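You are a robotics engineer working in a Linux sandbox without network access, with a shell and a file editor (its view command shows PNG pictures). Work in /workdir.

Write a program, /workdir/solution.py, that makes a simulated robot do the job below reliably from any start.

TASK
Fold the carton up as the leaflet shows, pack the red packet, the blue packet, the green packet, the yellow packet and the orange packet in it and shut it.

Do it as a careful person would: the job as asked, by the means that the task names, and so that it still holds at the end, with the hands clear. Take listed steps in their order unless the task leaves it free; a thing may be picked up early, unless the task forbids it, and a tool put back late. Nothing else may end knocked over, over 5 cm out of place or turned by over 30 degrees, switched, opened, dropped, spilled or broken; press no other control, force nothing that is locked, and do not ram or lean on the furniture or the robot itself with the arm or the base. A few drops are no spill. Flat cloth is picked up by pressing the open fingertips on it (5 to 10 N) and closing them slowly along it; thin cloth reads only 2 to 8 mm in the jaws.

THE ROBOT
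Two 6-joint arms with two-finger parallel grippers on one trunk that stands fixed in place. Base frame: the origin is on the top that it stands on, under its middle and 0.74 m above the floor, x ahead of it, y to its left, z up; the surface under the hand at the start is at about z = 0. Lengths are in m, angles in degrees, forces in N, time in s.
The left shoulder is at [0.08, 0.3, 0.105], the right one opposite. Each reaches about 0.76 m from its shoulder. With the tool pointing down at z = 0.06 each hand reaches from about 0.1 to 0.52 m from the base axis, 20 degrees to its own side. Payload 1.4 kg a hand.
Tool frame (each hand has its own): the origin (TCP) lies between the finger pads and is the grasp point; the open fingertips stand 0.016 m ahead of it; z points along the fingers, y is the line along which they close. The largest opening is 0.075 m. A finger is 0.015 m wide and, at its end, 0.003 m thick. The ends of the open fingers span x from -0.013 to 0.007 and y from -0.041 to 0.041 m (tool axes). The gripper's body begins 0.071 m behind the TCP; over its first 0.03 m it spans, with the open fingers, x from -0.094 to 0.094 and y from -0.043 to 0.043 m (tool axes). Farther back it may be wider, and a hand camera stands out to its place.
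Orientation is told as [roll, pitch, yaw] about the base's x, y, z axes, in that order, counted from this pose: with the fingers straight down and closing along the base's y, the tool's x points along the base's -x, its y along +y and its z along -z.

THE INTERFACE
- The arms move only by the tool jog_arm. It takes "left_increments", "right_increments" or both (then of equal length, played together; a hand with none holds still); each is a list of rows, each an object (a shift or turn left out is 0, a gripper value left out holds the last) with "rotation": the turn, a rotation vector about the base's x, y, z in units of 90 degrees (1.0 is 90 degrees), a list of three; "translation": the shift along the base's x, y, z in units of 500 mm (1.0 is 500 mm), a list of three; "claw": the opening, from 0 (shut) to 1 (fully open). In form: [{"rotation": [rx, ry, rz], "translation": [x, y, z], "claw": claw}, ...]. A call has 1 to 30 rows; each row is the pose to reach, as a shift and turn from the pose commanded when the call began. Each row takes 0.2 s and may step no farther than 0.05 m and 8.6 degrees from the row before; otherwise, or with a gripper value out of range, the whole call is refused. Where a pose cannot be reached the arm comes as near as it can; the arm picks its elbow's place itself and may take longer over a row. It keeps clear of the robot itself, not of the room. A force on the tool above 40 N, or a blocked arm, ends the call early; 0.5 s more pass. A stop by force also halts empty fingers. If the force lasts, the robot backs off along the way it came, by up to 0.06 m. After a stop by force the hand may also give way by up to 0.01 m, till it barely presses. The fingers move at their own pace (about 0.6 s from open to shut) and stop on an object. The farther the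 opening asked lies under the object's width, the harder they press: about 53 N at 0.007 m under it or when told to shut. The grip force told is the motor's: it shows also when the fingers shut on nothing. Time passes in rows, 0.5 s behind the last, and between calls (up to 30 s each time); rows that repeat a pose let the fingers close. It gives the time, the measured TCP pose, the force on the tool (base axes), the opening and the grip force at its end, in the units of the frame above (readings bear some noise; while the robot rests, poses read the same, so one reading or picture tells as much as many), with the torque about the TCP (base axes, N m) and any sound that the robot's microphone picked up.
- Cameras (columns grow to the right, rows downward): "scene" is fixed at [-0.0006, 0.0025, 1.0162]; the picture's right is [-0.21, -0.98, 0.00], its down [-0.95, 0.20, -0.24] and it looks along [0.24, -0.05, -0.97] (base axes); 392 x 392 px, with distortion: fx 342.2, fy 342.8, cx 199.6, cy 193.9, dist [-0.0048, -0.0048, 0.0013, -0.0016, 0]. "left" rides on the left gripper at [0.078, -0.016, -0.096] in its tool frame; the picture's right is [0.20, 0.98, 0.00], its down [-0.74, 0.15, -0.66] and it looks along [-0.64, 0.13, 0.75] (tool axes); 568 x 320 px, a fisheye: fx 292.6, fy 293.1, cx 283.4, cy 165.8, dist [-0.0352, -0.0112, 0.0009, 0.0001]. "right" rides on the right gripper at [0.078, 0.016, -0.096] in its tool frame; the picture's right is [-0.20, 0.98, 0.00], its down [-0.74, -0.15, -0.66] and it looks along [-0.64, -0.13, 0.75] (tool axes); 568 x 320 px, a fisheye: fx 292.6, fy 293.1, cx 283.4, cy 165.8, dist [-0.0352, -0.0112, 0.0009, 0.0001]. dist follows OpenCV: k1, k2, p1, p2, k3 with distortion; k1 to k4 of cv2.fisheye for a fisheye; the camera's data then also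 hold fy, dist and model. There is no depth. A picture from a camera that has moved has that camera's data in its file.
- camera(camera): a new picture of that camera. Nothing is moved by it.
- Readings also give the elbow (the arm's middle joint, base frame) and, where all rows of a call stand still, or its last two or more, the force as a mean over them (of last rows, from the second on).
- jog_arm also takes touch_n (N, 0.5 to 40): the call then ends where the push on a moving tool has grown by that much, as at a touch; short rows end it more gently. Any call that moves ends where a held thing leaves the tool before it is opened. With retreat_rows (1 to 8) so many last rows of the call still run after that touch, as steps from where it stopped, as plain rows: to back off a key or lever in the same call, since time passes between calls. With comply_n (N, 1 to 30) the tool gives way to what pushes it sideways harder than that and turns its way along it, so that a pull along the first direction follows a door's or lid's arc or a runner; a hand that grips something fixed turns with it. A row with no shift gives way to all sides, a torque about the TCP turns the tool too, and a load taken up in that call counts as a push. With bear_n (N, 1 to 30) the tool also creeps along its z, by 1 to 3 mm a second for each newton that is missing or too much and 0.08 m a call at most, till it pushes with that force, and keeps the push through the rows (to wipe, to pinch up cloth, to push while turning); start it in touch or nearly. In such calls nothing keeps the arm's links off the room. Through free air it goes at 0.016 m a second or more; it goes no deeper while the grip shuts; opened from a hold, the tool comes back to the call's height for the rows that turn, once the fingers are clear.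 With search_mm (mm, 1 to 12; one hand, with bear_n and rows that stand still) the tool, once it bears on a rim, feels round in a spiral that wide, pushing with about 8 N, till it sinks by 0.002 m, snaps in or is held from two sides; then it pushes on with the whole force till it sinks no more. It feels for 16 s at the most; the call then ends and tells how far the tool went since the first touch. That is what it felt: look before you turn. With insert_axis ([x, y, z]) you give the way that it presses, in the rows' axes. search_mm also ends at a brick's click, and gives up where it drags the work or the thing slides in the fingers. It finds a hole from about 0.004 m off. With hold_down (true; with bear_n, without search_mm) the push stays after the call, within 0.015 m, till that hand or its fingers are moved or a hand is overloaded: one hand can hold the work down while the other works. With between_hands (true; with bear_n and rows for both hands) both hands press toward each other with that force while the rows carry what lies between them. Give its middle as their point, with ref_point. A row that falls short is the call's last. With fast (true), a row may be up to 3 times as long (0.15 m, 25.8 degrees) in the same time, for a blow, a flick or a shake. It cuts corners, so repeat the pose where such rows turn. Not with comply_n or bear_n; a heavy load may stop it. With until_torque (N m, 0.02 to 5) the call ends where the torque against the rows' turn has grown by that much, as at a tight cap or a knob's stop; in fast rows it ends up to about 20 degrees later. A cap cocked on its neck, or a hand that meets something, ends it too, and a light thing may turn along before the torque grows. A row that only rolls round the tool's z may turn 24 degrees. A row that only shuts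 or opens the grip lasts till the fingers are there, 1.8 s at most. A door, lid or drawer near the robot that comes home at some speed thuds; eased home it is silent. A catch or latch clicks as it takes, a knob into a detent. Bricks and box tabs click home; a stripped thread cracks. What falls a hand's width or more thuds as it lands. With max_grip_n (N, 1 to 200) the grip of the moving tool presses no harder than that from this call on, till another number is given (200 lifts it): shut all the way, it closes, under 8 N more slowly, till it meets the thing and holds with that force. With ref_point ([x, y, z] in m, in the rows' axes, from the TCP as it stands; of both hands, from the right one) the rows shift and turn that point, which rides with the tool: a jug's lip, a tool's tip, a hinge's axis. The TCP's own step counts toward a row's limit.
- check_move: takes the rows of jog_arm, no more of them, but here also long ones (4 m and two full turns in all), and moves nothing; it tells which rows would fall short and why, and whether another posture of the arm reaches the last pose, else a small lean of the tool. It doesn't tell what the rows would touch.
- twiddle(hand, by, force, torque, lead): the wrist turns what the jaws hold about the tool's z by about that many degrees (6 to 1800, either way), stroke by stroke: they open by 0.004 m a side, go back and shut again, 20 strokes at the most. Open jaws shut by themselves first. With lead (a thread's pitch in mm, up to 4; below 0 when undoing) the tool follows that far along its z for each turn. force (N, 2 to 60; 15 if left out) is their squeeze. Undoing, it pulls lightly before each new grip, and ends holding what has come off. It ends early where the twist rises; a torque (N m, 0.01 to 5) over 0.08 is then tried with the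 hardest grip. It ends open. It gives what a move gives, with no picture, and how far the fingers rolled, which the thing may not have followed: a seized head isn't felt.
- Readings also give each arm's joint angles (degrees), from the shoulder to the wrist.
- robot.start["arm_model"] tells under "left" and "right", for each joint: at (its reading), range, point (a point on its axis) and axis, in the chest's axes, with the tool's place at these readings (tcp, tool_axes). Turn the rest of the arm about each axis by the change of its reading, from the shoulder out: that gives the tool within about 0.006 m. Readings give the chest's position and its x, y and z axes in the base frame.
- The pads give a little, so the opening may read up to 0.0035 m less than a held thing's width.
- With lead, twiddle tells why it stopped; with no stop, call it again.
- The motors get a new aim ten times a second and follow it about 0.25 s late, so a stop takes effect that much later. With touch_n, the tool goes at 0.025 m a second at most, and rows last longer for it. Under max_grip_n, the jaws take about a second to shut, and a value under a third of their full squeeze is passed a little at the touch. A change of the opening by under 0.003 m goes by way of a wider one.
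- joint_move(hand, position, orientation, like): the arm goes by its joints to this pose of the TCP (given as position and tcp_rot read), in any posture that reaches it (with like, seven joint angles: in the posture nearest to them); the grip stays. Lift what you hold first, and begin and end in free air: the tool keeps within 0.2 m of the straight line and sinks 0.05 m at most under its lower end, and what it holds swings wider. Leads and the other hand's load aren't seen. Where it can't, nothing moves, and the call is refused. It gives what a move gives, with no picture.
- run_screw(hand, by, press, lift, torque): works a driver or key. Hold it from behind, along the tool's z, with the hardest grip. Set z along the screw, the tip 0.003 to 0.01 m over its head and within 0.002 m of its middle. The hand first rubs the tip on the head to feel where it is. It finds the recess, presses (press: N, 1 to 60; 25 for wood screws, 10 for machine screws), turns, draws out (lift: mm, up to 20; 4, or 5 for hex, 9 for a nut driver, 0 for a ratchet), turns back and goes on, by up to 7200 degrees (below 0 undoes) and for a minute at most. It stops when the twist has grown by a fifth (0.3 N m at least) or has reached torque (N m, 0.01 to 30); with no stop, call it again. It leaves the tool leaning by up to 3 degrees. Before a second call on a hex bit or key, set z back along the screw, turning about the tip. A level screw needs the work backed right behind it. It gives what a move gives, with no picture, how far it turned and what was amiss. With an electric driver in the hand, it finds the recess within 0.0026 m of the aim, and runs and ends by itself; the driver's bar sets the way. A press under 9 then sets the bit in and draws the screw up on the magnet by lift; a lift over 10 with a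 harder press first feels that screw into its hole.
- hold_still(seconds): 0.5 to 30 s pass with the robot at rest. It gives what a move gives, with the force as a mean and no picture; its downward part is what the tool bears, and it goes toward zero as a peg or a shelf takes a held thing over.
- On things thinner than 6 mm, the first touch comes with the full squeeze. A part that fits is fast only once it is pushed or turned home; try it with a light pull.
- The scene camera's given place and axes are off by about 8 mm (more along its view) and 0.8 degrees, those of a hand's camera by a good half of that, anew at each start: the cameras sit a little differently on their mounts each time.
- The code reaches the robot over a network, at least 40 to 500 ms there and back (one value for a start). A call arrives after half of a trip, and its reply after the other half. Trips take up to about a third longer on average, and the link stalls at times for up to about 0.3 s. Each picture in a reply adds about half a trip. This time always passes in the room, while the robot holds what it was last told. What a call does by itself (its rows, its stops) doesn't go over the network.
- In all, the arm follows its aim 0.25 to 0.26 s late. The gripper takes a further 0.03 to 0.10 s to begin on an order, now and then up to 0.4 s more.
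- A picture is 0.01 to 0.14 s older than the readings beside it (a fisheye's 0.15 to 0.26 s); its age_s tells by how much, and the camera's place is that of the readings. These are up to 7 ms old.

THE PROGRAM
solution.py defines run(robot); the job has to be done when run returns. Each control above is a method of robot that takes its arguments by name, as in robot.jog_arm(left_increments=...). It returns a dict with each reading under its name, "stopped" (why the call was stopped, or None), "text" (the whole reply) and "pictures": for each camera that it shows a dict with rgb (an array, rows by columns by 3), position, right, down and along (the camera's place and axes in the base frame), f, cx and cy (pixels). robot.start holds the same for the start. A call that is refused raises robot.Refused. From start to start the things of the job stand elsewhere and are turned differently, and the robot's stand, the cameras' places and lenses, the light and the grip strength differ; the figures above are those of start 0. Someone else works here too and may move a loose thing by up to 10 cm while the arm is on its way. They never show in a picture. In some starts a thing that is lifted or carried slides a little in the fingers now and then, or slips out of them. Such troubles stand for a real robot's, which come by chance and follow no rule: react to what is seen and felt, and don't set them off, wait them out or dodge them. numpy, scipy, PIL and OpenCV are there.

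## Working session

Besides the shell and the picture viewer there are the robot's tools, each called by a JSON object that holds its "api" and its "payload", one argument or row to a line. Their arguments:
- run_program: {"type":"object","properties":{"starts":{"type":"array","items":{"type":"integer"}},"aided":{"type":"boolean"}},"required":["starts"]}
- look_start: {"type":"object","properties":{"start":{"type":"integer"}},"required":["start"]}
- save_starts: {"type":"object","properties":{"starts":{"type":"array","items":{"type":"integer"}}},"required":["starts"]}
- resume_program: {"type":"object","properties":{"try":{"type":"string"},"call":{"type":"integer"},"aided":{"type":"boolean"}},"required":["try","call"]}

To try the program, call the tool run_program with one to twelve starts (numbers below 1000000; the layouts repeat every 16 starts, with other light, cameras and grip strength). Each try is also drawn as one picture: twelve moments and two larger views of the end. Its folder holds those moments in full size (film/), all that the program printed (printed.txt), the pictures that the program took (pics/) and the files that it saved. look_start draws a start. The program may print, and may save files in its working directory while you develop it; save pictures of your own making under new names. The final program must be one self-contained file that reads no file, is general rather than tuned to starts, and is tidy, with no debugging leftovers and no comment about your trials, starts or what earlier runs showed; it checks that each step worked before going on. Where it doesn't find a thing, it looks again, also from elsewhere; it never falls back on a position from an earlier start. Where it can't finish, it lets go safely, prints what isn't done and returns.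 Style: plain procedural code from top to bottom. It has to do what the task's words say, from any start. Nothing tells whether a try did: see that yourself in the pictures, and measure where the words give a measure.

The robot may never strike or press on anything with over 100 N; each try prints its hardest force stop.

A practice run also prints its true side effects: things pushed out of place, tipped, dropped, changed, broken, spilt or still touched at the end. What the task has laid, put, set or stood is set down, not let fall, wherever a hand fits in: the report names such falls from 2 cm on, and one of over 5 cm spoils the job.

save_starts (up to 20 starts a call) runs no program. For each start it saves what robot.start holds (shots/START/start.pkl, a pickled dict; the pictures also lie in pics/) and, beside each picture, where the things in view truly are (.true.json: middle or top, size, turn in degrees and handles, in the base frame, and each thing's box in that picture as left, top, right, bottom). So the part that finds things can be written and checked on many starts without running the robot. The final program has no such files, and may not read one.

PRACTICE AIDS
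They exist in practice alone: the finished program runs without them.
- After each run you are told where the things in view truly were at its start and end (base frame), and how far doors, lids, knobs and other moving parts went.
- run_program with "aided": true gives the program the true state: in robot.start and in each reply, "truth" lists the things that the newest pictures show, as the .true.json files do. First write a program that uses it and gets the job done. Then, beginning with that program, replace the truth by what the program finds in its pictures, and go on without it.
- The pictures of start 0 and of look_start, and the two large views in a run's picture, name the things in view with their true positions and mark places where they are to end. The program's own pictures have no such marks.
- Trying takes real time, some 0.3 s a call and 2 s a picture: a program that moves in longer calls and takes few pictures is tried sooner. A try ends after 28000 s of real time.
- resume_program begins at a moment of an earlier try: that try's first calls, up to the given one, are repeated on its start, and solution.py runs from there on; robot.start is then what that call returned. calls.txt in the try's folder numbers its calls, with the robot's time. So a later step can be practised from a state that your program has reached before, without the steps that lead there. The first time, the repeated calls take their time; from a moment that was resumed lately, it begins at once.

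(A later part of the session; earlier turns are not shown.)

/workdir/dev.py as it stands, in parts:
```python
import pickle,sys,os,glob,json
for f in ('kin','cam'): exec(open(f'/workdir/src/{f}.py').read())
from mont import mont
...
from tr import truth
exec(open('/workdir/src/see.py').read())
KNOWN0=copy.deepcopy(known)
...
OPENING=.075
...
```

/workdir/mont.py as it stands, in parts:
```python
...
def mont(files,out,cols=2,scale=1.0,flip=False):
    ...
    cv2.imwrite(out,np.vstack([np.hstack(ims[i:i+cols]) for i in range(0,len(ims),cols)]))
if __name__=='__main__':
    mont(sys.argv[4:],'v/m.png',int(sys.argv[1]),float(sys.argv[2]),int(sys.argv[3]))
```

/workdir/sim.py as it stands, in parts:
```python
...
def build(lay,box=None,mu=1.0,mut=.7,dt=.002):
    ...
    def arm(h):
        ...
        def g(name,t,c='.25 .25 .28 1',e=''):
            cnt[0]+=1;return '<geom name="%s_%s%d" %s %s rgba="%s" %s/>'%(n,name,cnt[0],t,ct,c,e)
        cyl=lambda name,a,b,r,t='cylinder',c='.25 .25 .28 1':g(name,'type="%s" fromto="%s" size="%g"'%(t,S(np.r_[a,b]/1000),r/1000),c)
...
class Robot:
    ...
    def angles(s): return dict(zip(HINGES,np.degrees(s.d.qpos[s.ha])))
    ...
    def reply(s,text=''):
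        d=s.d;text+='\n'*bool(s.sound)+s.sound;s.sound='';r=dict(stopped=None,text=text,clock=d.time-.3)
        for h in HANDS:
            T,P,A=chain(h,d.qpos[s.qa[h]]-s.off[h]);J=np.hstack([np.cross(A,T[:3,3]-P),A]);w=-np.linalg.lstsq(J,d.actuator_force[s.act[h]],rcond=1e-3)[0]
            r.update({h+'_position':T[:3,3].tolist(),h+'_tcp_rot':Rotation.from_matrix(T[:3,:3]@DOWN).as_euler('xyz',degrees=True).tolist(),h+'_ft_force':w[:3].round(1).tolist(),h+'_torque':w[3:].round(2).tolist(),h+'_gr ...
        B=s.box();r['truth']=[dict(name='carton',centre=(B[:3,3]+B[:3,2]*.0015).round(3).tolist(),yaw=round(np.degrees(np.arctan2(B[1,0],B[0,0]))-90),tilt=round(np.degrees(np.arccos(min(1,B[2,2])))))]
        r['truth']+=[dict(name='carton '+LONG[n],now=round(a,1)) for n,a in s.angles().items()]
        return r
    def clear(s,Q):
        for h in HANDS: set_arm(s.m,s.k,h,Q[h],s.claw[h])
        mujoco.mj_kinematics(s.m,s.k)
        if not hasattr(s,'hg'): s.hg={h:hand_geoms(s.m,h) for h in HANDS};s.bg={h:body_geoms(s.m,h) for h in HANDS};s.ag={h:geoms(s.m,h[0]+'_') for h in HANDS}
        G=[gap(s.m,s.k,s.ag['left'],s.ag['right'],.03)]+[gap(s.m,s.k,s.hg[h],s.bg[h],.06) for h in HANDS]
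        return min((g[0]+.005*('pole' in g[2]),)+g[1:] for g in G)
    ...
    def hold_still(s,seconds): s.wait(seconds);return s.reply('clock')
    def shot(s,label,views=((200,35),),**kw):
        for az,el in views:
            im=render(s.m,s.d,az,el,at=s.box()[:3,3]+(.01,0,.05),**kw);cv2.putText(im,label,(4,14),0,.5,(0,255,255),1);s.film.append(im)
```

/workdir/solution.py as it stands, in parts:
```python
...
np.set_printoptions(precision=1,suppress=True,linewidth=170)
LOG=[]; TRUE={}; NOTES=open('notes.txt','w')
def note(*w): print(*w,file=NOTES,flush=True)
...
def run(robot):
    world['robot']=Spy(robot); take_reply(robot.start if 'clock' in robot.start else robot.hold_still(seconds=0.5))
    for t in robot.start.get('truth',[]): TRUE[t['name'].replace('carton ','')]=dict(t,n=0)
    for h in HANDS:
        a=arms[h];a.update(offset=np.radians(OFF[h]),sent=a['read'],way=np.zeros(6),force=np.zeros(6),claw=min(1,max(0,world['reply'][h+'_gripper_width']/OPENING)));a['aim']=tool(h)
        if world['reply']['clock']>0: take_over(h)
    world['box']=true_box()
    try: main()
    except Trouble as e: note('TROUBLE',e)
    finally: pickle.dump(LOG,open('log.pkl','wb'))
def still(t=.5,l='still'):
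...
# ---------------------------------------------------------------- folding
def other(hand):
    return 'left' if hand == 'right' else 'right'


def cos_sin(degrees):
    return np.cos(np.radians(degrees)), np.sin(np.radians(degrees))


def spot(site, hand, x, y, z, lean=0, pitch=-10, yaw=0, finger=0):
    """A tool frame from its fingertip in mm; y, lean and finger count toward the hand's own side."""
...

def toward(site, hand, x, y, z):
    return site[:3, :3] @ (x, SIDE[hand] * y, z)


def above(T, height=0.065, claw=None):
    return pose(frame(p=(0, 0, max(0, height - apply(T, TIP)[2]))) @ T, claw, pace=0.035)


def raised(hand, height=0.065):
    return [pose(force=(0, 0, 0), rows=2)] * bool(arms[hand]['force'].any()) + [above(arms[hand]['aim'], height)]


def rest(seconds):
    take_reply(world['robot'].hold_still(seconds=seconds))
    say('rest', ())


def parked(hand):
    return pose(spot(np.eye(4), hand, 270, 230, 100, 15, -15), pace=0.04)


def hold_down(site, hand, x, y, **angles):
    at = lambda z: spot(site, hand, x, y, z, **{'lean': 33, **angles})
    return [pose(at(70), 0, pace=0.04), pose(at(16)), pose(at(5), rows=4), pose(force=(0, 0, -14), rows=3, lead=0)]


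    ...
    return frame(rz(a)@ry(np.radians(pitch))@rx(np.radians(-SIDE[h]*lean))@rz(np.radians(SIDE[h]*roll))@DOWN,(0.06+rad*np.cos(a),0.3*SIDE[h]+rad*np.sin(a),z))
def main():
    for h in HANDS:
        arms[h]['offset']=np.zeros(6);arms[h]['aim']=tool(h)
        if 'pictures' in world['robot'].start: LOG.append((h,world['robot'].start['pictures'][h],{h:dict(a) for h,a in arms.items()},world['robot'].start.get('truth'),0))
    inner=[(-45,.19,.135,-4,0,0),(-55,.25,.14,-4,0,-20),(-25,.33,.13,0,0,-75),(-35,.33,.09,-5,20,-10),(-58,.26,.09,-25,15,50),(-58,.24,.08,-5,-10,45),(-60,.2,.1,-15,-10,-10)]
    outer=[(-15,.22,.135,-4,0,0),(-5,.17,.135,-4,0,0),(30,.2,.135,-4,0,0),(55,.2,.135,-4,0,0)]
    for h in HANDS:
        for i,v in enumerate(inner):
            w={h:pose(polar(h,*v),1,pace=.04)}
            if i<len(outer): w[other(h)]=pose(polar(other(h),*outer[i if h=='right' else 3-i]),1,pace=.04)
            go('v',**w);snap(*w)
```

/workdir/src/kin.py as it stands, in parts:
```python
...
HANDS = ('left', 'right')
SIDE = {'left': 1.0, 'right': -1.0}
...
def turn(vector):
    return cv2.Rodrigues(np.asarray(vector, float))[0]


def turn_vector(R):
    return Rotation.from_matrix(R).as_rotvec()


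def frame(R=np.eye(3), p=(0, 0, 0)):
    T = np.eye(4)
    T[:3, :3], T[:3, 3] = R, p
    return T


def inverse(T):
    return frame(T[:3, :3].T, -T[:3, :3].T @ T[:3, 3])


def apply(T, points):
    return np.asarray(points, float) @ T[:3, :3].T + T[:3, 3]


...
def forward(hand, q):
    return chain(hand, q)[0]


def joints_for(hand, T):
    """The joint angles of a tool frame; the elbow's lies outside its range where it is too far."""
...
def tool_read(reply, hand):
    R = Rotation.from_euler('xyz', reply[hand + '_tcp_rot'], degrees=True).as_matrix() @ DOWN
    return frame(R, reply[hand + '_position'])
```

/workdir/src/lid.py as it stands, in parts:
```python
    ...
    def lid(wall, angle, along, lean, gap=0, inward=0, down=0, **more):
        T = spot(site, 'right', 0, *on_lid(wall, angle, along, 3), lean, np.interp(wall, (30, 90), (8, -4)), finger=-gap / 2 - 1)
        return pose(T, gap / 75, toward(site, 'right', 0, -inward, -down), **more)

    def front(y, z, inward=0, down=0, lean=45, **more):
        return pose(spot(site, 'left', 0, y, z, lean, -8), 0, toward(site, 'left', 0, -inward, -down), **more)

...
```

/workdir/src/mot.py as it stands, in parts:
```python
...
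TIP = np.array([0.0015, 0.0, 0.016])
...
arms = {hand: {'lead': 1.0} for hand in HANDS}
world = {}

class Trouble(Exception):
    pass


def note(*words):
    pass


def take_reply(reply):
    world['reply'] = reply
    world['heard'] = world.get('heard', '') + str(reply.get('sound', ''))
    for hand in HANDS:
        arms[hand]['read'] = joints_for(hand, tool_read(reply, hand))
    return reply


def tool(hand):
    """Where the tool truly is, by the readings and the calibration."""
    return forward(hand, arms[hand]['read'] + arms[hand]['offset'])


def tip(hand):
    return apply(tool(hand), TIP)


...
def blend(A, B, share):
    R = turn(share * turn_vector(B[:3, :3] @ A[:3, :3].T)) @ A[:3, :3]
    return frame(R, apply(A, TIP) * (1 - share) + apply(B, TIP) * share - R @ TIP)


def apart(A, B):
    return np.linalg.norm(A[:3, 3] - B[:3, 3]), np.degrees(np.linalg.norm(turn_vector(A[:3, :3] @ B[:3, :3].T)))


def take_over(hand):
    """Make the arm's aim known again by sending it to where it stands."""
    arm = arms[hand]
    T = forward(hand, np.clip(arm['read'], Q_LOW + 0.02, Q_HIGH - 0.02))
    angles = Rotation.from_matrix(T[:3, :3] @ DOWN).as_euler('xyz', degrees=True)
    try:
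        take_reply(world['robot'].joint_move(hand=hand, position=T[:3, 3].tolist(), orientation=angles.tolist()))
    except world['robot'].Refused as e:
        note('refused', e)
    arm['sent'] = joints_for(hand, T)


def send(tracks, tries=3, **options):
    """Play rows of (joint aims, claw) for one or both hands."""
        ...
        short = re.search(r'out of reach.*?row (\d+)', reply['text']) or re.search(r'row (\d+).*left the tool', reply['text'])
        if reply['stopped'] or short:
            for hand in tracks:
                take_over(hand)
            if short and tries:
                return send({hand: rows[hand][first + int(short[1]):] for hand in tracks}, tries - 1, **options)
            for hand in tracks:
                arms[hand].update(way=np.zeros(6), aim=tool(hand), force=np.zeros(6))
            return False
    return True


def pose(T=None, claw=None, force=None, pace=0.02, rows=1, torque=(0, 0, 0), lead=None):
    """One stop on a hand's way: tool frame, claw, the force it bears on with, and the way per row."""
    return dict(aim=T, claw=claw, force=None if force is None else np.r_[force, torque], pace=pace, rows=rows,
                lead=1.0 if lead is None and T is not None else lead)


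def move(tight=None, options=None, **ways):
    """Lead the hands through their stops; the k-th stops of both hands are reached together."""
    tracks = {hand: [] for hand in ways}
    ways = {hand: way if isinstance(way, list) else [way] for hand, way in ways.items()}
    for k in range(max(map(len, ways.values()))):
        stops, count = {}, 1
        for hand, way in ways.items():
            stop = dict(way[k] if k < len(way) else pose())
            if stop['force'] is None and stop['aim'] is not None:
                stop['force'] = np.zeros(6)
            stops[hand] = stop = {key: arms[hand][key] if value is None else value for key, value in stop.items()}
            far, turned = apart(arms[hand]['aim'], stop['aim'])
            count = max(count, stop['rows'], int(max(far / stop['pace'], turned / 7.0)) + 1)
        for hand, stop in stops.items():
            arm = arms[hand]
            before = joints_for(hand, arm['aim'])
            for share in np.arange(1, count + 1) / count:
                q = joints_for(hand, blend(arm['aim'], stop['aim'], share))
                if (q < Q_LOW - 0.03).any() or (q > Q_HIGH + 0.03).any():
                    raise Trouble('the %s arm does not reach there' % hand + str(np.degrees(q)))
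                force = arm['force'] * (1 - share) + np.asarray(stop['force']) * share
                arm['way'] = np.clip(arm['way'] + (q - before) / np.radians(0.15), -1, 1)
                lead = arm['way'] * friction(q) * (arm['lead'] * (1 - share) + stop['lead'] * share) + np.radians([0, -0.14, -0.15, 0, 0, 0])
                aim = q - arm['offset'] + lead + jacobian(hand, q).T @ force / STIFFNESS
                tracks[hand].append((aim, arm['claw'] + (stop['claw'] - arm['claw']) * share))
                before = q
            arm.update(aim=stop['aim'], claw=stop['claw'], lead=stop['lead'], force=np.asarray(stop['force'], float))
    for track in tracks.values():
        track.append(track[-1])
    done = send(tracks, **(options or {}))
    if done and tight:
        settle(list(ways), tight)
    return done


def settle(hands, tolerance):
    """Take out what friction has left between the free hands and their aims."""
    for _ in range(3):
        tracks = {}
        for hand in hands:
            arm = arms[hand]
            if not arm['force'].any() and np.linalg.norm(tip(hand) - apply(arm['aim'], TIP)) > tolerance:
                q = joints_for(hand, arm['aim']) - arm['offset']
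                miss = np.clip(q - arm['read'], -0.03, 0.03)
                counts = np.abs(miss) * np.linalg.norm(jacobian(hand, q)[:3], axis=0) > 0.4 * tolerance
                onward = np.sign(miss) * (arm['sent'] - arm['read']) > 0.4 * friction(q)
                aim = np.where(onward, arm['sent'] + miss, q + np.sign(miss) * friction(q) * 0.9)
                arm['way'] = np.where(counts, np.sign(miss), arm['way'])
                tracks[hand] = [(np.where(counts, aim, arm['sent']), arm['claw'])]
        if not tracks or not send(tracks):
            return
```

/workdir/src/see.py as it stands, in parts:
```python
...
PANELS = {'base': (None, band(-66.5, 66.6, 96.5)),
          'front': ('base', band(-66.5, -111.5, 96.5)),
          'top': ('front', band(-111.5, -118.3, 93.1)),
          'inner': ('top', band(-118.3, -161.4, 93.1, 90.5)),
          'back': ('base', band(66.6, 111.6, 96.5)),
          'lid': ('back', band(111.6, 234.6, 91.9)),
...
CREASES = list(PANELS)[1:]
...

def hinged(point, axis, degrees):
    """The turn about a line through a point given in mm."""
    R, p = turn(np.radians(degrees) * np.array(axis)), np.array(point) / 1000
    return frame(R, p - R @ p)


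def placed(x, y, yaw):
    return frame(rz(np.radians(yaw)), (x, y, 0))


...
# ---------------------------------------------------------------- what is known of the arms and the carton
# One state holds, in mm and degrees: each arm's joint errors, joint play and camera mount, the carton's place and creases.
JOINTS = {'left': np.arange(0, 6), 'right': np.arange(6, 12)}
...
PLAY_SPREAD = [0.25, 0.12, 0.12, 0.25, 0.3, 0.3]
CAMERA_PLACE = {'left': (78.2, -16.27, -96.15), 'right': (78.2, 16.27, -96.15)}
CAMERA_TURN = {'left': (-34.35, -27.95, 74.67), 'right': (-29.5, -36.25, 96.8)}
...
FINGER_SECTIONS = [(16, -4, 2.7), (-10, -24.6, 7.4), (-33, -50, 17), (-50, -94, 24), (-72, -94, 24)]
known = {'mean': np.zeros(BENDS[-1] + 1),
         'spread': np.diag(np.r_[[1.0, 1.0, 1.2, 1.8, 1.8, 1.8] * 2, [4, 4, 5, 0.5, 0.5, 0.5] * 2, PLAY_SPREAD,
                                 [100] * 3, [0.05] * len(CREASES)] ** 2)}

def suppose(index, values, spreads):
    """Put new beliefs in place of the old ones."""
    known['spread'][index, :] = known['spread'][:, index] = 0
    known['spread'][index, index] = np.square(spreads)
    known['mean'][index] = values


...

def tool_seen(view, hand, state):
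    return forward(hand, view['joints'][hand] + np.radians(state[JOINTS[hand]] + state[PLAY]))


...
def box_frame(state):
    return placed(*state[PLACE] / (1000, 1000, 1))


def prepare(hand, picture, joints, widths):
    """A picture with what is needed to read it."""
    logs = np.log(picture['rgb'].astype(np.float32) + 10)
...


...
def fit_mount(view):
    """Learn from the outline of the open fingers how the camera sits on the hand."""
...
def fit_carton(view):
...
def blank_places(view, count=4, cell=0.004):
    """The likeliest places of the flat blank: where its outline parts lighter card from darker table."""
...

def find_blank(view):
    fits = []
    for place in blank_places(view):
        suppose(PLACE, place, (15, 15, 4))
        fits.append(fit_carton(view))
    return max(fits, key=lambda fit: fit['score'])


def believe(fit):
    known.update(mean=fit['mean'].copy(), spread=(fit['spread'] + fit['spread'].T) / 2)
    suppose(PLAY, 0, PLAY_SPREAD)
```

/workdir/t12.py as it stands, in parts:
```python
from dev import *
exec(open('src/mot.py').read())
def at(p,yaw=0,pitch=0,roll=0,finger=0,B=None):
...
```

```bash
cd /workdir && mkdir -p old && cp -r src old/src1 && python3 - <<'E'
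s=open('src/see.py').read()
a=s.index("# One state holds");b=s.index("CAMERA_PLACE")
s=s[:a]+'''# One state, in mm and degrees: each arm's errors (six joint zeros, six joint scales, its foot's place, its tool's length),
# each camera's mount, the joints' play in the newest picture, the carton's place and the angles of its creases.
ARM = {'left': np.arange(0, 16), 'right': np.arange(16, 32)}
MOUNT = {'left': np.arange(32, 38), 'right': np.arange(38, 44)}
PLAY, PLACE, BENDS = np.arange(44, 50), np.arange(50, 53), np.arange(53, 53 + len(CREASES))
ARM_MEAN = [0, 0, -0.3, 0.6, 0, 0, -1.25, -0.55, -0.2, -0.6, -0.6, -0.7, 2, 0, -1.7, -6]
ARM_SPREAD = [0.7, 0.4, 0.6, 1.8, 1.5, 2.6, 0.3, 0.25, 0.25, 0.35, 0.4, 0.3, 8, 3.5, 1.5, 2]
PLAY_SPREAD = [0.12, 0.15, 0.1, 0.2, 0.2, 0.35]
'''+s[b:]
a=s.index("known = {");b=s.index("def suppose")
s=s[:a]+'''known = {}


def forget():
    known['mean'] = np.r_[ARM_MEAN * 2, np.zeros(21 + len(CREASES))]
    known['spread'] = np.diag(np.r_[ARM_SPREAD * 2, [4, 4, 5, 0.5, 0.5, 0.7] * 2, PLAY_SPREAD, [100] * 3, [0.05] * len(CREASES)] ** 2)


'''+s[b:]
s=s.replace('''def tool_seen(view, hand, state):
    return forward(hand, view['joints'][hand] + np.radians(state[JOINTS[hand]] + state[PLAY]))
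''','''def truly(hand, q, errors):
    """Where the tool truly is at these joint readings."""
    T = forward(hand, q + np.radians(errors[:6] + errors[6:12] * (q - np.radians([-45 * SIDE[hand], 0, 20, 65, 0, 0]))))
    T[:3, 3] += (errors[12:15] + errors[15] * (T[:3, 2] + (0, 0, 1))) / 1000
    return T


def joints_to(hand, T):
    """The joint readings at which the tool truly is at this frame."""
    aim = T
    for _ in range(3):
        aim = aim @ inverse(truly(hand, joints_for(hand, aim), known['mean'][ARM[hand]])) @ T
    return joints_for(hand, aim)


def tool_seen(view, hand, state):
    return truly(hand, view['joints'][hand] + np.radians(state[PLAY]), state[ARM[hand]])
''')
open('src/see.py','w').write(s)
s=open('src/mot.py').read()
s=s.replace("return forward(hand, arms[hand]['read'] + arms[hand]['offset'])","return truly(hand, arms[hand]['read'], known['mean'][ARM[hand]])")
s=s.replace("before = joints_for(hand, arm['aim'])","before = joints_to(hand, arm['aim'])").replace("q = joints_for(hand, blend(","q = joints_to(hand, blend(").replace("q - arm['offset'] + lead","q + lead").replace("joints_for(hand, arm['aim']) - arm['offset']","joints_to(hand, arm['aim'])")
s=s.replace('''    world['reply'] = reply
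    world['heard'] = world.get('heard', '') + str(reply.get('sound', ''))
    for hand in HANDS:
        arms[hand]['read'] = joints_for(hand, tool_read(reply, hand))
''','''    world['reply'] = reply
    world['clicks'] += reply.get('text', '').count('click')
    for hand in HANDS:
        arms[hand].update(read=joints_for(hand, tool_read(reply, hand)), width=reply[hand + '_gripper_width'])
''')
s=s.replace('''    except world['robot'].Refused as e:
        note('refused', e)
''','''    except world['robot'].Refused:
        pass
''').replace('''def note(*words):
    pass


''','')
s=s.replace('''            return False
    return True
''','''            raise Trouble('a move was cut short')
''').replace('''    done = send(tracks, **(options or {}))
    if done and tight:
        settle(list(ways), tight)
    return done
''','''    send(tracks, **({'max_grip_n': grip} if grip else {}))
    if tight:
        settle(list(ways), tight)
''').replace("tight=None, options=None","tight=None, grip=None").replace('''        if not tracks or not send(tracks):
            return
''','''        if not tracks:
            return
        send(tracks)
''')
f=open('src/fold.py').read()
h=f[f.index('def other'):f.index('def hold_down')]
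h=h[:h.index('def hinged')]+h[h.index('def toward'):]
h=h.replace("    say('rest', ())\n","")
s+='\n\n'+h+'''def begin(robot):
    forget()
    world.update(robot=robot, clicks=0)
    take_reply(robot.hold_still(seconds=0.5))
    for hand, arm in arms.items():
        arm.update(sent=arm['read'], aim=tool(hand), way=np.zeros(6), force=np.zeros(6), lead=1.0,
                   claw=np.clip(arm['width'] / OPENING, 0, 1))


def let_go():
    """Take the load off both hands, open them a little and lift them clear."""
    for hand, arm in arms.items():
        try:
            claw = min(1, arm['width'] / OPENING + 0.2)
            move(grip=200, **{hand: [pose(tool(hand), lead=0, rows=2), pose(claw=claw, rows=3), above(tool(hand), 0.085)]})
        except Trouble as trouble:
            print('While letting go:', trouble)
'''
open('src/mot.py','w').write(s)
E
cat > src/look.py <<'E'


# ---------------------------------------------------------------- looking at the carton
ROOM = np.eye(4)
# Fingertip x, y, z, lean, pitch and yaw of a hand whose camera sees the middle of the table.
OVERVIEWS = [(203, 95, 124, 0, -4, -75), (340, 130, 114, 0, 0, -100), (190, 120, 120, 5, -8, -35)]
CLOSE_VIEWS = [(320, 100, 75, 25, -5, -45), (250, 50, 70, 55, -5, 0), (170, 70, 75, 25, -22, -8), (187, 96, 65, -8, -10, -13)]


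def carton():
    return box_frame(known['mean'])


def bend(name):
    return known['mean'][BENDS[CREASES.index(name)]]


def expect(name, angle, spread=6.0):
    suppose([BENDS[CREASES.index(name)]], angle, spread)


def expect_at(box, spread=8.0):
    suppose(PLACE, (*box[:2, 3] * 1000, np.degrees(np.arctan2(box[1, 0], box[0, 0]))), (spread, spread, spread / 2))


def take_view(hand):
    picture = world['robot'].camera(camera=hand)['pictures'][hand]
    return prepare(hand, picture, *({name: arms[name][key] for name in HANDS} for key in ('read', 'width')))


def share_found(fit, names=tuple(PANELS)):
    chosen = np.isin(fit['names'], names)
    return fit['hits'][chosen].sum() / (fit['worth'][chosen].sum() + 1)


def best_fit(view, index, choices, spreads):
    """The best of the fits that start from each of these beliefs."""
    fits = []
    for choice in choices:
        before = {key: value.copy() for key, value in known.items()}
        suppose(index, choice, spreads)
        fits.append(fit_carton(view))
        known.update(before)
    return max(fits, key=lambda fit: fit['score'])


def look(hand, doubts=()):
    """Bring the beliefs in line with a new picture, trying other angles for creases in doubt. Tells whether it fits."""
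    view = take_view(hand)
    loose = np.r_[PLACE, BENDS, ARM[hand][12:15]]
    known['spread'][loose, loose] += np.r_[5, 5, 2, np.where(known['mean'][BENDS] > 8, 2, 0.2), [0.4] * 3] ** 2
    fit = fit_carton(view)
    if share_found(fit) < 0.42:
        around = [(x, y, 0) for x in range(-90, 91, 45) for y in range(-90, 91, 45)]
        fit = best_fit(view, PLACE, known['mean'][PLACE] + around, (18, 18, 9))
        if share_found(fit) < 0.36:
            return False
        suppose(PLACE, fit['mean'][PLACE], (4, 4, 2))
        fit = fit_carton(view)
    for name in doubts:
        if share_found(fit, [name]) < 0.5:
            index = [BENDS[CREASES.index(name)]]
            rival = best_fit(view, index, range(0, 121, 20), 8)
            if rival['score'] > fit['score'] + 3:
                fit = rival
                suppose(index, fit['mean'][index], 4)
    believe(fit)
    return True


def go_look(hand, place, claw=0):
    move(**{hand: pose(spot(ROOM, hand, *place), claw, pace=0.04), other(hand): parked(other(hand))})


def inspect(hand, doubts=(), places=OVERVIEWS):
    for viewer in (hand, other(hand)):
        for place in places:
            go_look(viewer, place)
            if look(viewer, doubts):
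                return
    raise Unfinished('the carton is not to be seen')


def find_carton():
    """Find the flat blank, and learn from it and from the fingers how the cameras and the joints truly lie."""
    found = False
    for hand in HANDS:
        for place in OVERVIEWS:
            go_look(hand, place, 1)
            view = take_view(hand)
            believe(fit_mount(view))
            fit = fit_carton(view) if found else None
            if not found or share_found(fit) < 0.5:
                fit = best_fit(view, PLACE, blank_places(view), (15, 15, 4))
            if share_found(fit) > 0.5:
                believe(fit)
                found = True
    if not found:
        raise Unfinished('the blank is not to be seen')


def calibrate():
    for hand in HANDS:
        for place in CLOSE_VIEWS:
            go_look(hand, place)
            look(hand)


def attempt(what, step, check, tries=4):
    """Do a step, and again as long as its check tells that it has not worked."""
    for _ in range(tries):
        try:
            step()
        except Trouble as trouble:
            print(f'{what}: {trouble}')
            let_go()
        if check():
            return
    raise Unfinished(what + ' did not work')


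def bent(hand, least, *names):
    """Look, and tell whether these creases stand at this angle at least."""
    inspect(hand, names)
    return min(map(bend, names)) >= least
E
python3 - <<'E'
s=open('/workdir/src/see.py').read()
s=s[:s.index('def find_blank')]+s[s.index('def believe'):]
open('/workdir/src/see.py','w').write(s)
s=open('/workdir/src/mot.py').read()
s=s.replace('''class Trouble(Exception):
    pass
''','''class Trouble(Exception):
    """A step has gone wrong and may be tried again."""


class Unfinished(Exception):
    """The job cannot be finished."""
''')
open('/workdir/src/mot.py','w').write(s)
E
cat > src/fold.py <<'E'


# ---------------------------------------------------------------- the side walls and the ears
def between(A, B, share):
    R = turn(share * turn_vector(B[:3, :3] @ A[:3, :3].T)) @ A[:3, :3]
    return frame(R, A[:3, 3] * (1 - share) + B[:3, 3] * share)


def lies_at(goal, far, turned):
    return all(np.less(apart(carton(), goal), (far, turned)))


def slide_blank(goal):
    """Slide the flat blank under a fingertip of each hand."""
    box, ways = carton(), {}
    for hand in HANDS:
        at = lambda site, z: spot(site, hand, 110, 78, z, 27, -5)
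        way = apply(at(goal, 3), TIP) - apply(at(box, 3), TIP)
        force = 4.5 * way / (np.linalg.norm(way) + 0.004) + (0, 0, -5)
        ways[hand] = [pose(at(box, 75), 0, pace=0.04), pose(at(box, 16)), pose(at(box, 4), force=(0, 0, -5), rows=4),
                      pose(force=force), *(pose(at(between(box, goal, k), 4), force=force, pace=0.01) for k in (0.35, 0.7, 1.05)),
                      pose(rows=2), pose(at(goal, 8), rows=2), pose(at(goal, 70))]
    move(**ways)
    expect_at(goal, 14)


def place_blank():
    """Bring the blank square between the arms, on the side of the table where its lid had room."""
    goal = placed(0.178, np.clip(apply(carton(), (0.12, 0, 0))[1], -0.035, 0.035), 0)

    def check():
        inspect('left')
        return lies_at(goal, 0.012, 5)

    if not lies_at(goal, 0.012, 5):
        attempt('placing the blank', lambda: slide_blank(goal), check, 6)


def hold_down(site, hand, x, y, lean=33, press=16):
    at = lambda z: spot(site, hand, x, y, z, lean)
    return [pose(at(70), 0, pace=0.04), pose(at(16)), pose(at(5), rows=4), pose(force=(0, 0, -press), rows=3, lead=0)]


def beside(box, hand, y, z):
    return spot(box, hand, 0, y, z, 38, finger=37.5)


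def lift_side(hand):
    """Push a fingertip against the flat side wall's edge and carry it up, so that it stays a little open."""
    box = carton()

    def arc(angle, press):
        c, s = cos_sin(angle)
        lift = np.interp(angle, (0, 20, 45), (0.5, 2.2, 3.0)) * min(1, press / 5)
        return pose(beside(box, hand, 96.5 + 45 * c, 1.5 + 45 * s), force=toward(box, hand, 0, -press * c - lift * s, lift * c - press * s))

    move(**{other(hand): hold_down(box, other(hand), -10, 35),
            hand: [pose(beside(box, hand, 152, 70), 1, pace=0.04), pose(beside(box, hand, 151, 14)),
                   pose(beside(box, hand, 149, 1.5), force=(0, 0, -3), rows=4), pose(),
                   pose(beside(box, hand, 141.6, 1.5), force=toward(box, hand, 0, -11, -3), rows=4), pose(rows=2)]})
    move(**{hand: [arc(angle, 10) for angle in (0, 5, 12, 20, 28, 36, 44)]})
    rest(2)
    move(**{hand: [arc(32, 6), arc(20, 0), pose(beside(box, hand, 160, 20)), pose(beside(box, hand, 160, 70))],
            other(hand): [pose(), pose(), *raised(other(hand))]})
    expect(hand + ' side', 15, 8)


def fold_side(hand, goal=143):
    """Get under the lifted side wall and push it well past upright, since it springs back."""
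    box, start = carton(), bend(hand + ' side')

    def place(angle, off=1.5):
        c, s = cos_sin(angle)
        y, z = (96.5 + 45 * c + off * s, 1.5 + 45 * s - off * c) - 9 * np.array(cos_sin(max(angle, 52)))
        return y, max(z, 3.5)

    def arc(angle):
        c, s = cos_sin(angle)
        push = np.interp(angle, (0, 20, 90, goal - 20, goal), (1, 2, 2, 4, 9))
        return pose(beside(box, hand, *place(angle)), force=toward(box, hand, 0, -push * s, push * min(c, 0.5)))

    y, z = place(start, 4)
    move(**{other(hand): hold_down(box, other(hand), -15, 45),
            hand: [pose(beside(box, hand, y + 20, 70), 1, pace=0.04), pose(beside(box, hand, y + 20, z + 8)),
                   pose(beside(box, hand, y + 14, z), rows=3)]})
    move(**{hand: [arc(angle) for angle in np.linspace(start + 4, goal, 14)]})
    rest(3)
    move(**{hand: [pose(beside(box, hand, 69, 32), rows=3), pose(beside(box, hand, 88, 65), rows=3)],
            other(hand): [pose(), pose(), *raised(other(hand))]})
    expect(hand + ' side', 84)


def raise_side(hand):
    name = hand + ' side'
    attempt(f'raising the {name} wall', lambda: (lift_side if bend(name) < 7 else fold_side)(hand),
            lambda: bent(hand, 79, name), 7)


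def fold_ear(hand, name):
    """Take an ear loosely between the fingers and twist it round its corner while the other hand holds the base down."""
    box, s, end, start = carton(), SIDE[hand], 1 if 'back' in name else -1, max(0, bend(name))

    def at(angle, z=24, askew=0):
        site = box @ hinged((end * 63.2, s * 99, 24), (0, s * 0.05, 1), -end * s * angle)
        return spot(site, hand, end * 100, 99, z, 0, -20, 180 * (end < 0) - end * askew)

    askew = max(0, 20 - start)
    move(**{other(hand): hold_down(box, other(hand), 0, 45, 30, 14),
            hand: [pose(at(start, 70, askew), 0.5, pace=0.04), pose(), pose(), pose(at(start, askew=askew))]})
    move(**{hand: [pose(at(start + askew), 0.06, rows=4)] + [pose(at(angle)) for angle in np.linspace(start + askew, 155, 10)[1:]]})
    rest(3)
    move(**{hand: [pose(at(angle)) for angle in (135, 115, 95)] + [pose(claw=0.25, rows=2), pose(at(95, 70))],
            other(hand): [pose()] * 3 + raised(other(hand))})
    expect(name, 88)


def fold_ears():
    for hand in HANDS:
        for name in (hand + ' back ear', hand + ' front ear'):
            attempt('folding the ' + name, lambda: fold_ear(hand, name), lambda: bent(hand, 78, name))
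E
cat > src/dev1.py <<'E'

import pickle, time, sys, base64
np.set_printoptions(precision=1,suppress=True,linewidth=170)
LOG=[]; TRUE={}; STATES={}; NOTES=open('notes.txt','w'); RESUME=None
def note(*w): NOTES.write(' '.join(map(str,w))+'\n');NOTES.flush()
def print(*w): note('PRINT',*w)
class Spy:
    def __init__(s,r): s.r=r; s.Refused=r.Refused; s.start=r.start; s.n=0
    def __getattr__(s,name):
        def call(**kw):
            if 'aim' in arms['left']: STATES[s.n]=pickle.dumps((known,{k:v for k,v in world.items() if k not in('robot','reply')},CLAW))
            r=getattr(s.r,name)(**kw); s.n+=1; CLAW.update({h:kw[h+'_increments'][-1]['claw'] for h in HANDS if h+'_increments' in kw})
            for t in r.get('truth',[]): TRUE[t['name'].replace('carton ','')]=dict(t,n=s.n)
            if name=='camera': LOG.append((kw['camera'],r['pictures'][kw['camera']],{h:dict(a) for h,a in arms.items()},dict(TRUE),s.n,STATES[s.n-1]))
            for l in r['text'].split('\n'):
                if l and not l.startswith(('left_','right_','chest','clock','taken')) and 'joints allow' not in l: note('   !',s.n,name,l)
            return r
        return call
CLAW={}
SHORT={'left side':'LS','right side':'RS','left front ear':'LF','right front ear':'RF','left back ear':'LB','right back ear':'RB','front wall':'F','wall top':'T','inner wall':'I','back wall':'B','lid':'L','lid flap':'P','left lid wing':'LW','right lid wing':'RW'}
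MINE=dict(zip(CREASES,'F T I B L P LS RS LF RF LB RB LW RW'.split()))
def true_box():
    if 'carton' not in TRUE: return carton()
    c=TRUE['carton'];return placed(*c['centre'][:2],c['yaw']+90)
LAST={};I=lambda v:','.join('%d'%x for x in np.round(v))
def say(label='',hands=HANDS):
    n=world['robot'].n;B=inverse(true_box());r=world['reply'];out=[]
    if 'carton' in TRUE:
        c=TRUE['carton'];now={'box':I([*(np.array(c['centre'])*1000),c['yaw']+90,c['tilt']]),**{SHORT[k]:'%d'%round(t['now']) for k,t in sorted(TRUE.items()) if k in SHORT}}
        now.update({k[:3]:I([*(np.array(t['centre'])*1000),t['yaw'],t['tilt']]) for k,t in TRUE.items() if k.endswith('packet') and 'centre' in t})
        out=['%s=%s'%(k,v) for k,v in now.items() if LAST.get(k,'0')!=v];LAST.update(now)
    note(n,label,*out,*['| %s %s e%s f%s w%.0f'%(h[0],I(apply(B,tip(h))*1000),I(B[:3,:3]@(tip(h)-apply(arms[h]['aim'],TIP))*1000),I(B[:3,:3]@r[h+'_ft_force']),r[h+'_gripper_width']*1000) for h in hands])
def snap(*cams):
    for cam in cams: world['robot'].camera(camera=cam)
_move,_rest,_look,_believe=move,rest,look,believe
def move(**k):
    label=sys._getframe(1).f_code.co_name
    try: _move(**k)
    finally:
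        if label!='go_look': say(label,[h for h in HANDS if h in k])
def rest(t): _rest(t);say('rest',())
def believe(fit): _believe(fit);LAST['fit']=fit
def look(hand,doubts=()):
    t=time.process_time();ok=_look(hand,doubts);out=[]
    if 'carton' in TRUE:
        c=TRUE['carton'];out=['err',I(known['mean'][PLACE]-[c['centre'][0]*1000,c['centre'][1]*1000,c['yaw']+90])]
    T={SHORT[k]:t['now'] for k,t in TRUE.items() if k in SHORT and t['n']>=world['robot'].n-1}
    out+=['%s=%d'%(k,round(bend(n)))+('(%+d)'%round(bend(n)-T[k]) if k in T else '') for n,k in MINE.items() if n in doubts or abs(bend(n)-T.get(k,bend(n)))>4]
    note(world['robot'].n,'LOOK',hand[0],'%.2f'%share_found(LAST['fit']) if ok else 'LOST',I(known['mean'][PLACE]),*out,'%.0fs'%(time.process_time()-t));return ok
def run(robot):
    begin(Spy(robot))
    for t in robot.start.get('truth',[]): TRUE.setdefault(t['name'].replace('carton ',''),dict(t,n=0))
    if RESUME:
        k,w,c=pickle.loads(base64.b64decode(RESUME[1]));known.update(k);world.update(w);world['robot'].n+=RESUME[0]
        for h in HANDS: take_over(h);arms[h].update(aim=tool(h),claw=c[h])
    try: main()
    except (Trouble,Unfinished) as e: note('TROUBLE',e)
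    finally: pickle.dump(LOG,open('log.pkl','wb'));pickle.dump(STATES,open('states.pkl','wb'))
E
cat > mk.sh <<'E'
cd /workdir; cat src/kin.py src/cam.py src/see.py src/mot.py src/look.py src/fold.py src/front.py src/lid.py src/pack.py src/dev1.py src/$1.py > solution.py
[ -n "$2" ] && python3 -c "
import pickle,base64;print('RESUME=',($3,base64.b64encode(pickle.load(open('runs/$2/states.pkl','rb'))[$3])))" >> solution.py
true
E
touch src/front.py src/pack.py
cat > local.py <<'E'
"""python3 local.py 'code of main' 'dict(robot options)' 'regex of labels to draw' 'views'"""
import sys,re,os,time,sim,io,numpy as np
from mont import mont
def trial(code,opts,pat='^$',views=((200,35),),out=sys.stdout,patch=''):
    G={'__name__':'prog','OUT':out};os.chdir('/workdir')
    for f in 'kin cam see mot look fold front lid pack dev1'.split(): exec(compile(open(f'src/{f}.py').read().replace("open('notes.txt','w')","OUT").replace("finally: pickle.dump(LOG","finally: 0#"),f,'exec'),G)
    R=sim.Robot(**opts);say=G['say'];G['ARM_MEAN'][:]=[0]*16;rng=R.rng;G['R']=R;nz=opts.get('noise',0)/.3
    def say2(label='',*a):
        say(label,*a)
        t=['%s %d'%x for x in R.touched.items() if not re.search(os.environ.get('MUTE','^$'),x[0])];R.touched={}
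        if os.environ.get('CARD'):
            f=np.zeros(6);D={}
            for i,(a,b) in enumerate(R.d.contact.geom):
                sim.mujoco.mj_contactForce(R.m,R.d,i,f);k=R.m.geom(a).name+'-'+R.m.geom(b).name
                if not re.search('_|table|board',k): D[k]=D.get(k,0)+f[0]
            t+=['%s %.1f'%x for x in D.items() if x[1]>.2]
        if t: G['note']('     ',*t)
        if re.search(pat,label): R.shot(label,views)
    def look(hand='left',doubts=()):
        B=R.box();G['known']['mean'][G['PLACE']]=np.r_[B[:2,3]*1000,np.degrees(np.arctan2(B[1,0],B[0,0]))]+rng.normal(0,nz,3)*(.7,.7,.4);A=R.angles()
        for n,k in G['MINE'].items(): G['expect'](n,A[k]+rng.normal(0,nz))
        return True
    G.update(say=say2,snap=lambda *c:0,look=look);exec(patch,G);exec('def main():\n look();'+code,G)
    try: G['run'](R)
    finally:
        if R.film: mont(R.film,'v/m.png',min(len(R.film),4 if len(R.film)>6 else 3))
    return R
if __name__=='__main__':
    t=time.time();R=trial(sys.argv[1],eval(sys.argv[2]),*sys.argv[3:4],*map(eval,sys.argv[4:5]));print('%.0f s in %.0f s'%(R.d.time,time.time()-t))
E
python3 - <<'E'
s=open('/workdir/sim.py').read()
s=s.replace("cnt[0]+=1;return '<geom name=\"%s_%s%d\" %s %s rgba=\"%s\" %s/>'%(n,name,cnt[0],t,ct,c,e)","cnt[0]+=1;return '<geom name=\"%s_%s%d\" %s %s rgba=\"%s\" %s/>'%(n,name,cnt[0],t,ct if name!='base' else 'contype=\"0\" conaffinity=\"0\"',c,e)")
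open('/workdir/sim.py','w').write(s)
s=open('/workdir/dev.py').read()
s=s.replace("KNOWN0=","forget();KNOWN0=");open('/workdir/dev.py','w').write(s)
E
echo 'export OMP_NUM_THREADS=1 OPENBLAS_NUM_THREADS=1' > env.sh; . ./env.sh
MUTE='tip:base' python3 local.py "place_blank();calibrate();raise_side('left');raise_side('right');fold_ears()" "dict(lay=5)" 2>&1 | cut -c1-170
```

```text
3 slide_blank box=178,-43,1,-3,0 | l 106,92,70 e0,1,0 f1,1,-7 w0 | r 116,-67,68 e2,-3,-2 f-1,3,-7 w0
      l_tip:B 12 r_tip:B 21 l_tip:LB 8
   ! 13 jog_arm NEAR 18 r_plate22 r_base11
13 lift_side | l 10,89,45 e11,-23,21 f-7,8,0 w75 | r -10,-36,5 e-1,-1,0 f0,-1,18 w0
      l_tip:table 22
   ! 14 jog_arm NEAR 18 r_plate22 r_base11
14 lift_side | l 1,84,68 e2,-16,12 f-5,8,-4 w75
15 rest
   ! 16 jog_arm NEAR 18 r_plate22 r_base11
16 lift_side | l -1,131,93 e0,0,0 f-1,-6,-7 w75 | r -10,-35,65 e0,0,0 f-2,4,-7 w0
   ! 18 jog_arm NEAR 18 r_plate22 r_base11
18 lift_side | l 10,89,45 e11,-23,21 f-7,8,0 w75 | r -10,-36,5 e0,-1,0 f-1,-1,18 w0
      l_tip:table 22
   ! 19 jog_arm NEAR 18 r_plate22 r_base11
19 lift_side | l 1,84,68 e2,-16,12 f-5,8,-4 w75
20 rest
   ! 21 jog_arm NEAR 18 r_plate22 r_base11
21 lift_side | l -1,131,93 e0,0,0 f-1,-6,-7 w75 | r -9,-35,65 e0,0,0 f5,-2,-7 w0
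   ! 23 jog_arm NEAR 18 r_plate22 r_base11
23 lift_side | l 10,89,45 e11,-23,21 f-7,8,0 w75 | r -10,-36,5 e0,-1,0 f-1,-1,18 w0
      l_tip:table 22
   ! 24 jog_arm NEAR 18 r_plate22 r_base11
24 lift_side | l 1,84,68 e2,-16,12 f-5,8,-4 w75
25 rest
   ! 26 jog_arm NEAR 18 r_plate22 r_base11
26 lift_side | l -1,131,93 e0,0,0 f-1,-6,-7 w75 | r -9,-35,65 e0,0,0 f5,-2,-7 w0
   ! 28 jog_arm NEAR 18 r_plate22 r_base11
28 lift_side | l 10,89,45 e11,-23,21 f-7,8,0 w75 | r -10,-36,5 e0,-1,0 f-1,-1,18 w0
      l_tip:table 22
   ! 29 jog_arm NEAR 18 r_plate22 r_base11
29 lift_side | l 1,84,68 e2,-16,12 f-5,8,-4 w75
30 rest
   ! 31 jog_arm NEAR 18 r_plate22 r_base11
31 lift_side | l -1,131,93 e0,0,0 f-1,-6,-7 w75 | r -9,-35,65 e0,0,0 f5,-2,-7 w0
   ! 33 jog_arm NEAR 18 r_plate22 r_base11
33 lift_side | l 10,89,45 e11,-23,21 f-7,8,0 w75 | r -10,-36,5 e0,-1,0 f-1,-1,18 w0
      l_tip:table 22
   ! 34 jog_arm NEAR 18 r_plate22 r_base11
34 lift_side | l 1,84,68 e2,-16,12 f-5,8,-4 w75
35 rest
   ! 36 jog_arm NEAR 18 r_plate22 r_base11
36 lift_side | l -1,131,93 e0,0,0 f-1,-6,-7 w75 | r -9,-35,65 e0,0,0 f5,-2,-7 w0
   ! 38 jog_arm NEAR 18 r_plate22 r_base11
38 lift_side | l 10,89,45 e11,-23,21 f-7,8,0 w75 | r -10,-36,5 e0,-1,0 f-1,-1,18 w0
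      l_tip:table 22
   ! 39 jog_arm NEAR 18 r_plate22 r_base11
39 lift_side | l 1,84,68 e2,-16,12 f-5,8,-4 w75
40 rest
   ! 41 jog_arm NEAR 18 r_plate22 r_base11
41 lift_side | l -1,131,93 e0,0,0 f-1,-6,-7 w75 | r -9,-35,65 e0,0,0 f5,-2,-7 w0
   ! 43 jog_arm NEAR 18 r_plate22 r_base11
43 lift_side | l 10,89,45 e11,-23,21 f-7,8,0 w75 | r -10,-36,5 e0,-1,0 f-1,-1,18 w0
      l_tip:table 22
   ! 44 jog_arm NEAR 18 r_plate22 r_base11
44 lift_side | l 1,84,68 e2,-16,12 f-5,8,-4 w75
45 rest
   ! 46 jog_arm NEAR 18 r_plate22 r_base11
46 lift_side | l -1,131,93 e0,0,0 f-1,-6,-7 w75 | r -9,-35,65 e0,0,0 f5,-1,-7 w0
TROUBLE raising the left side wall did not work
146 s in 27 s
```

```bash
cd /workdir && . ./env.sh && python3 - <<'E'
s=open('src/fold.py').read()
a=s.index('def beside');b=s.index('def fold_side')
s=s[:a]+'''def lift_side(hand):
    """Push a fingertip against the flat side wall's edge and carry it up, so that it stays a little open."""
    box = carton()
    at = lambda y, z: spot(box, hand, 0, y, z, 12, -8, finger=37.5)

    def arc(angle, press):
        c, s = cos_sin(angle)
        lift = np.interp(angle, (0, 20, 45), (0.5, 2.2, 3.0)) * min(1, press / 5)
        return pose(at(96.5 + 45 * c, 1.5 + 45 * s), force=toward(box, hand, 0, -press * c - lift * s, lift * c - press * s))

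    move(**{other(hand): hold_down(box, other(hand), -10, 35),
            hand: [pose(at(149, 70), 1, pace=0.04), pose(at(148, 14)), pose(at(147, 1.5), force=(0, 0, -2), rows=4), pose(),
                   pose(at(141.6, 1.5), force=toward(box, hand, 0, -11, -2), rows=4), pose(rows=2)]})
    move(**{hand: [arc(angle, 10) for angle in (0, 5, 12, 20, 28, 36, 44)]})
    rest(2)
    move(**{hand: [arc(32, 6), arc(20, 0), pose(at(155, 22)), pose(at(155, 70))],
            other(hand): [pose(), pose(), *raised(other(hand))]})
    expect(hand + ' side', 15, 8)


'''+s[b:].replace("beside(box, hand, ","at(").replace("""bend(hand + ' side')

    def place""","""bend(hand + ' side')
    at = lambda y, z: spot(box, hand, 0, y, z, 38, finger=37.5)

    def place""")
open('src/fold.py','w').write(s)
E
MUTE='tip:base' python3 local.py "place_blank();calibrate();raise_side('left');raise_side('right');fold_ears()" "dict(lay=5)" 2>&1 | grep -v plate22 | cut -c1-170 | head -60
```

```text
3 slide_blank box=178,-43,1,-3,0 | l 106,92,70 e0,1,0 f1,1,-7 w0 | r 116,-67,68 e2,-3,-2 f-1,3,-7 w0
      l_tip:B 12 r_tip:B 21 l_tip:LB 8
13 lift_side | l 1,105,9 e1,0,0 f-5,22,1 w75 | r -10,-36,5 e-1,-1,0 f0,-1,18 w0
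      l_tip:table 15 l_tip:LS 10
14 lift_side LS=42 | l 1,94,39 e1,1,-1 f-4,19,1 w75
      l_tip:table 3 l_tip:LS 10
15 rest LS=44
      l_tip:LS 10
16 lift_side LS=18 | l 0,119,78 e0,0,0 f-2,-3,-7 w75 | r -9,-35,65 e0,0,0 f-2,4,-7 w0
      l_tip:LS 10
18 fold_side | l 0,119,28 e0,0,0 f1,6,8 w75 | r -15,-46,5 e0,-1,0 f-1,-1,18 w0
19 fold_side LB=-10 LF=-10 LS=143 | l 1,40,47 e1,2,0 f-1,13,12 w75
      l_tip:LS 11
20 rest LB=-12 LF=-11
      l_tip:LS 12
21 fold_side LB=0 LF=0 LS=85 | l 0,58,88 e0,0,0 f-2,-4,-7 w75 | r -14,-45,65 e0,0,0 f5,-2,-7 w0
      l_tip:LS 12
23 lift_side box=179,-43,1,-3,0 | l -11,36,5 e0,1,0 f0,0,17 w0 | r 1,-105,9 e1,0,0 f-4,-21,0 w75
      r_tip:table 14 r_tip:RS 9
24 lift_side RS=42 | r 1,-93,40 e1,-1,-1 f-3,-17,0 w75
      r_tip:table 3 r_tip:RS 10
25 rest RS=44
      r_tip:RS 10
26 lift_side box=178,-43,1,-3,0 RS=19 | l -9,35,65 e0,0,0 f3,1,-7 w0 | r 1,-119,78 e0,0,0 f-2,5,-7 w75
      r_tip:RS 10
28 fold_side | l -15,46,5 e0,1,0 f0,0,17 w0 | r 1,-119,28 e0,0,0 f-1,-8,8 w75
29 fold_side box=179,-43,1,-3,0 RB=-10 RF=-10 RS=143 | r -1,-41,47 e-1,-2,-1 f1,-11,17 w75
      r_tip:RS 12
30 rest box=179,-42,1,-3,0 RB=-12 RF=-12 RS=144
      r_tip:RS 13
31 fold_side RB=0 RF=0 RS=85 | l -15,44,65 e0,0,0 f3,1,-7 w0 | r 0,-59,88 e0,0,0 f-2,6,-7 w75
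      r_tip:RS 13
33 fold_ear | l 99,99,24 e0,0,0 f2,2,7 w38 | r -1,-47,5 e-1,-1,0 f-1,0,15 w0
35 fold_ear box=178,-42,1,-3,0 LB=151 | l 32,81,26 e2,-2,1 f-11,7,-2 w5
      l_tip:LB 5
36 rest
      l_tip:LB 0
37 fold_ear LB=90 | l 57,65,72 e0,0,0 f0,0,-7 w19 | r 1,-45,65 e0,0,0 f1,2,-7 w0
      l_tip:LB 1
   ! 39 jog_arm NEAR 23 l_root4 pole
39 fold_ear | l -100,98,24 e0,0,0 f2,1,7 w37 | r 0,-47,5 e-1,-1,0 f0,-1,15 w0
41 fold_ear box=179,-42,1,-3,0 LF=152 LS=84 | l -32,81,26 e-1,-2,1 f2,-11,2 w5
      l_tip:LF 4
42 rest LS=83
      l_tip:LF 0
43 fold_ear LF=91 LS=86 | l -59,64,72 e0,0,0 f-3,-2,-7 w19 | r 0,-46,65 e0,0,0 f4,-2,-7 w0
      l_tip:LF 0
45 fold_ear | l -1,46,5 e0,1,0 f0,0,15 w0 | r 100,-99,24 e0,0,0 f1,-3,7 w37
47 fold_ear box=178,-42,1,-3,0 RB=152 RS=82 | r 32,-83,25 e1,1,0 f-11,-3,-3 w5
      r_tip:RB 5
48 rest RB=153
      r_tip:RB 1
49 fold_ear RB=92 RS=86 | l 0,45,65 e0,0,0 f3,1,-7 w0 | r 59,-65,72 e0,0,0 f2,0,-7 w19
      r_tip:RB 1
51 fold_ear | l 0,46,5 e0,1,0 f0,0,15 w0 | r -99,-100,24 e0,0,0 f3,-2,7 w38
   ! 52 jog_arm NEAR 12 r_cam25 r_sh13
53 fold_ear RF=152 RS=83 | r -30,-83,25 e-1,1,1 f0,9,3 w5
      r_tip:RF 3
54 rest RS=82
      r_tip:RF 0
```

```bash
cd /workdir && sed -i 's/\[1\], -0.035, 0.035), 0)/[1], -0.027, 0.027), 0)/' src/fold.py && cat > src/e21.py <<'E'
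def main():
    find_carton();place_blank();calibrate();raise_side('left');raise_side('right');fold_ears();rest(.5)
E
sh mk.sh e21
```

```text
(no output)
```

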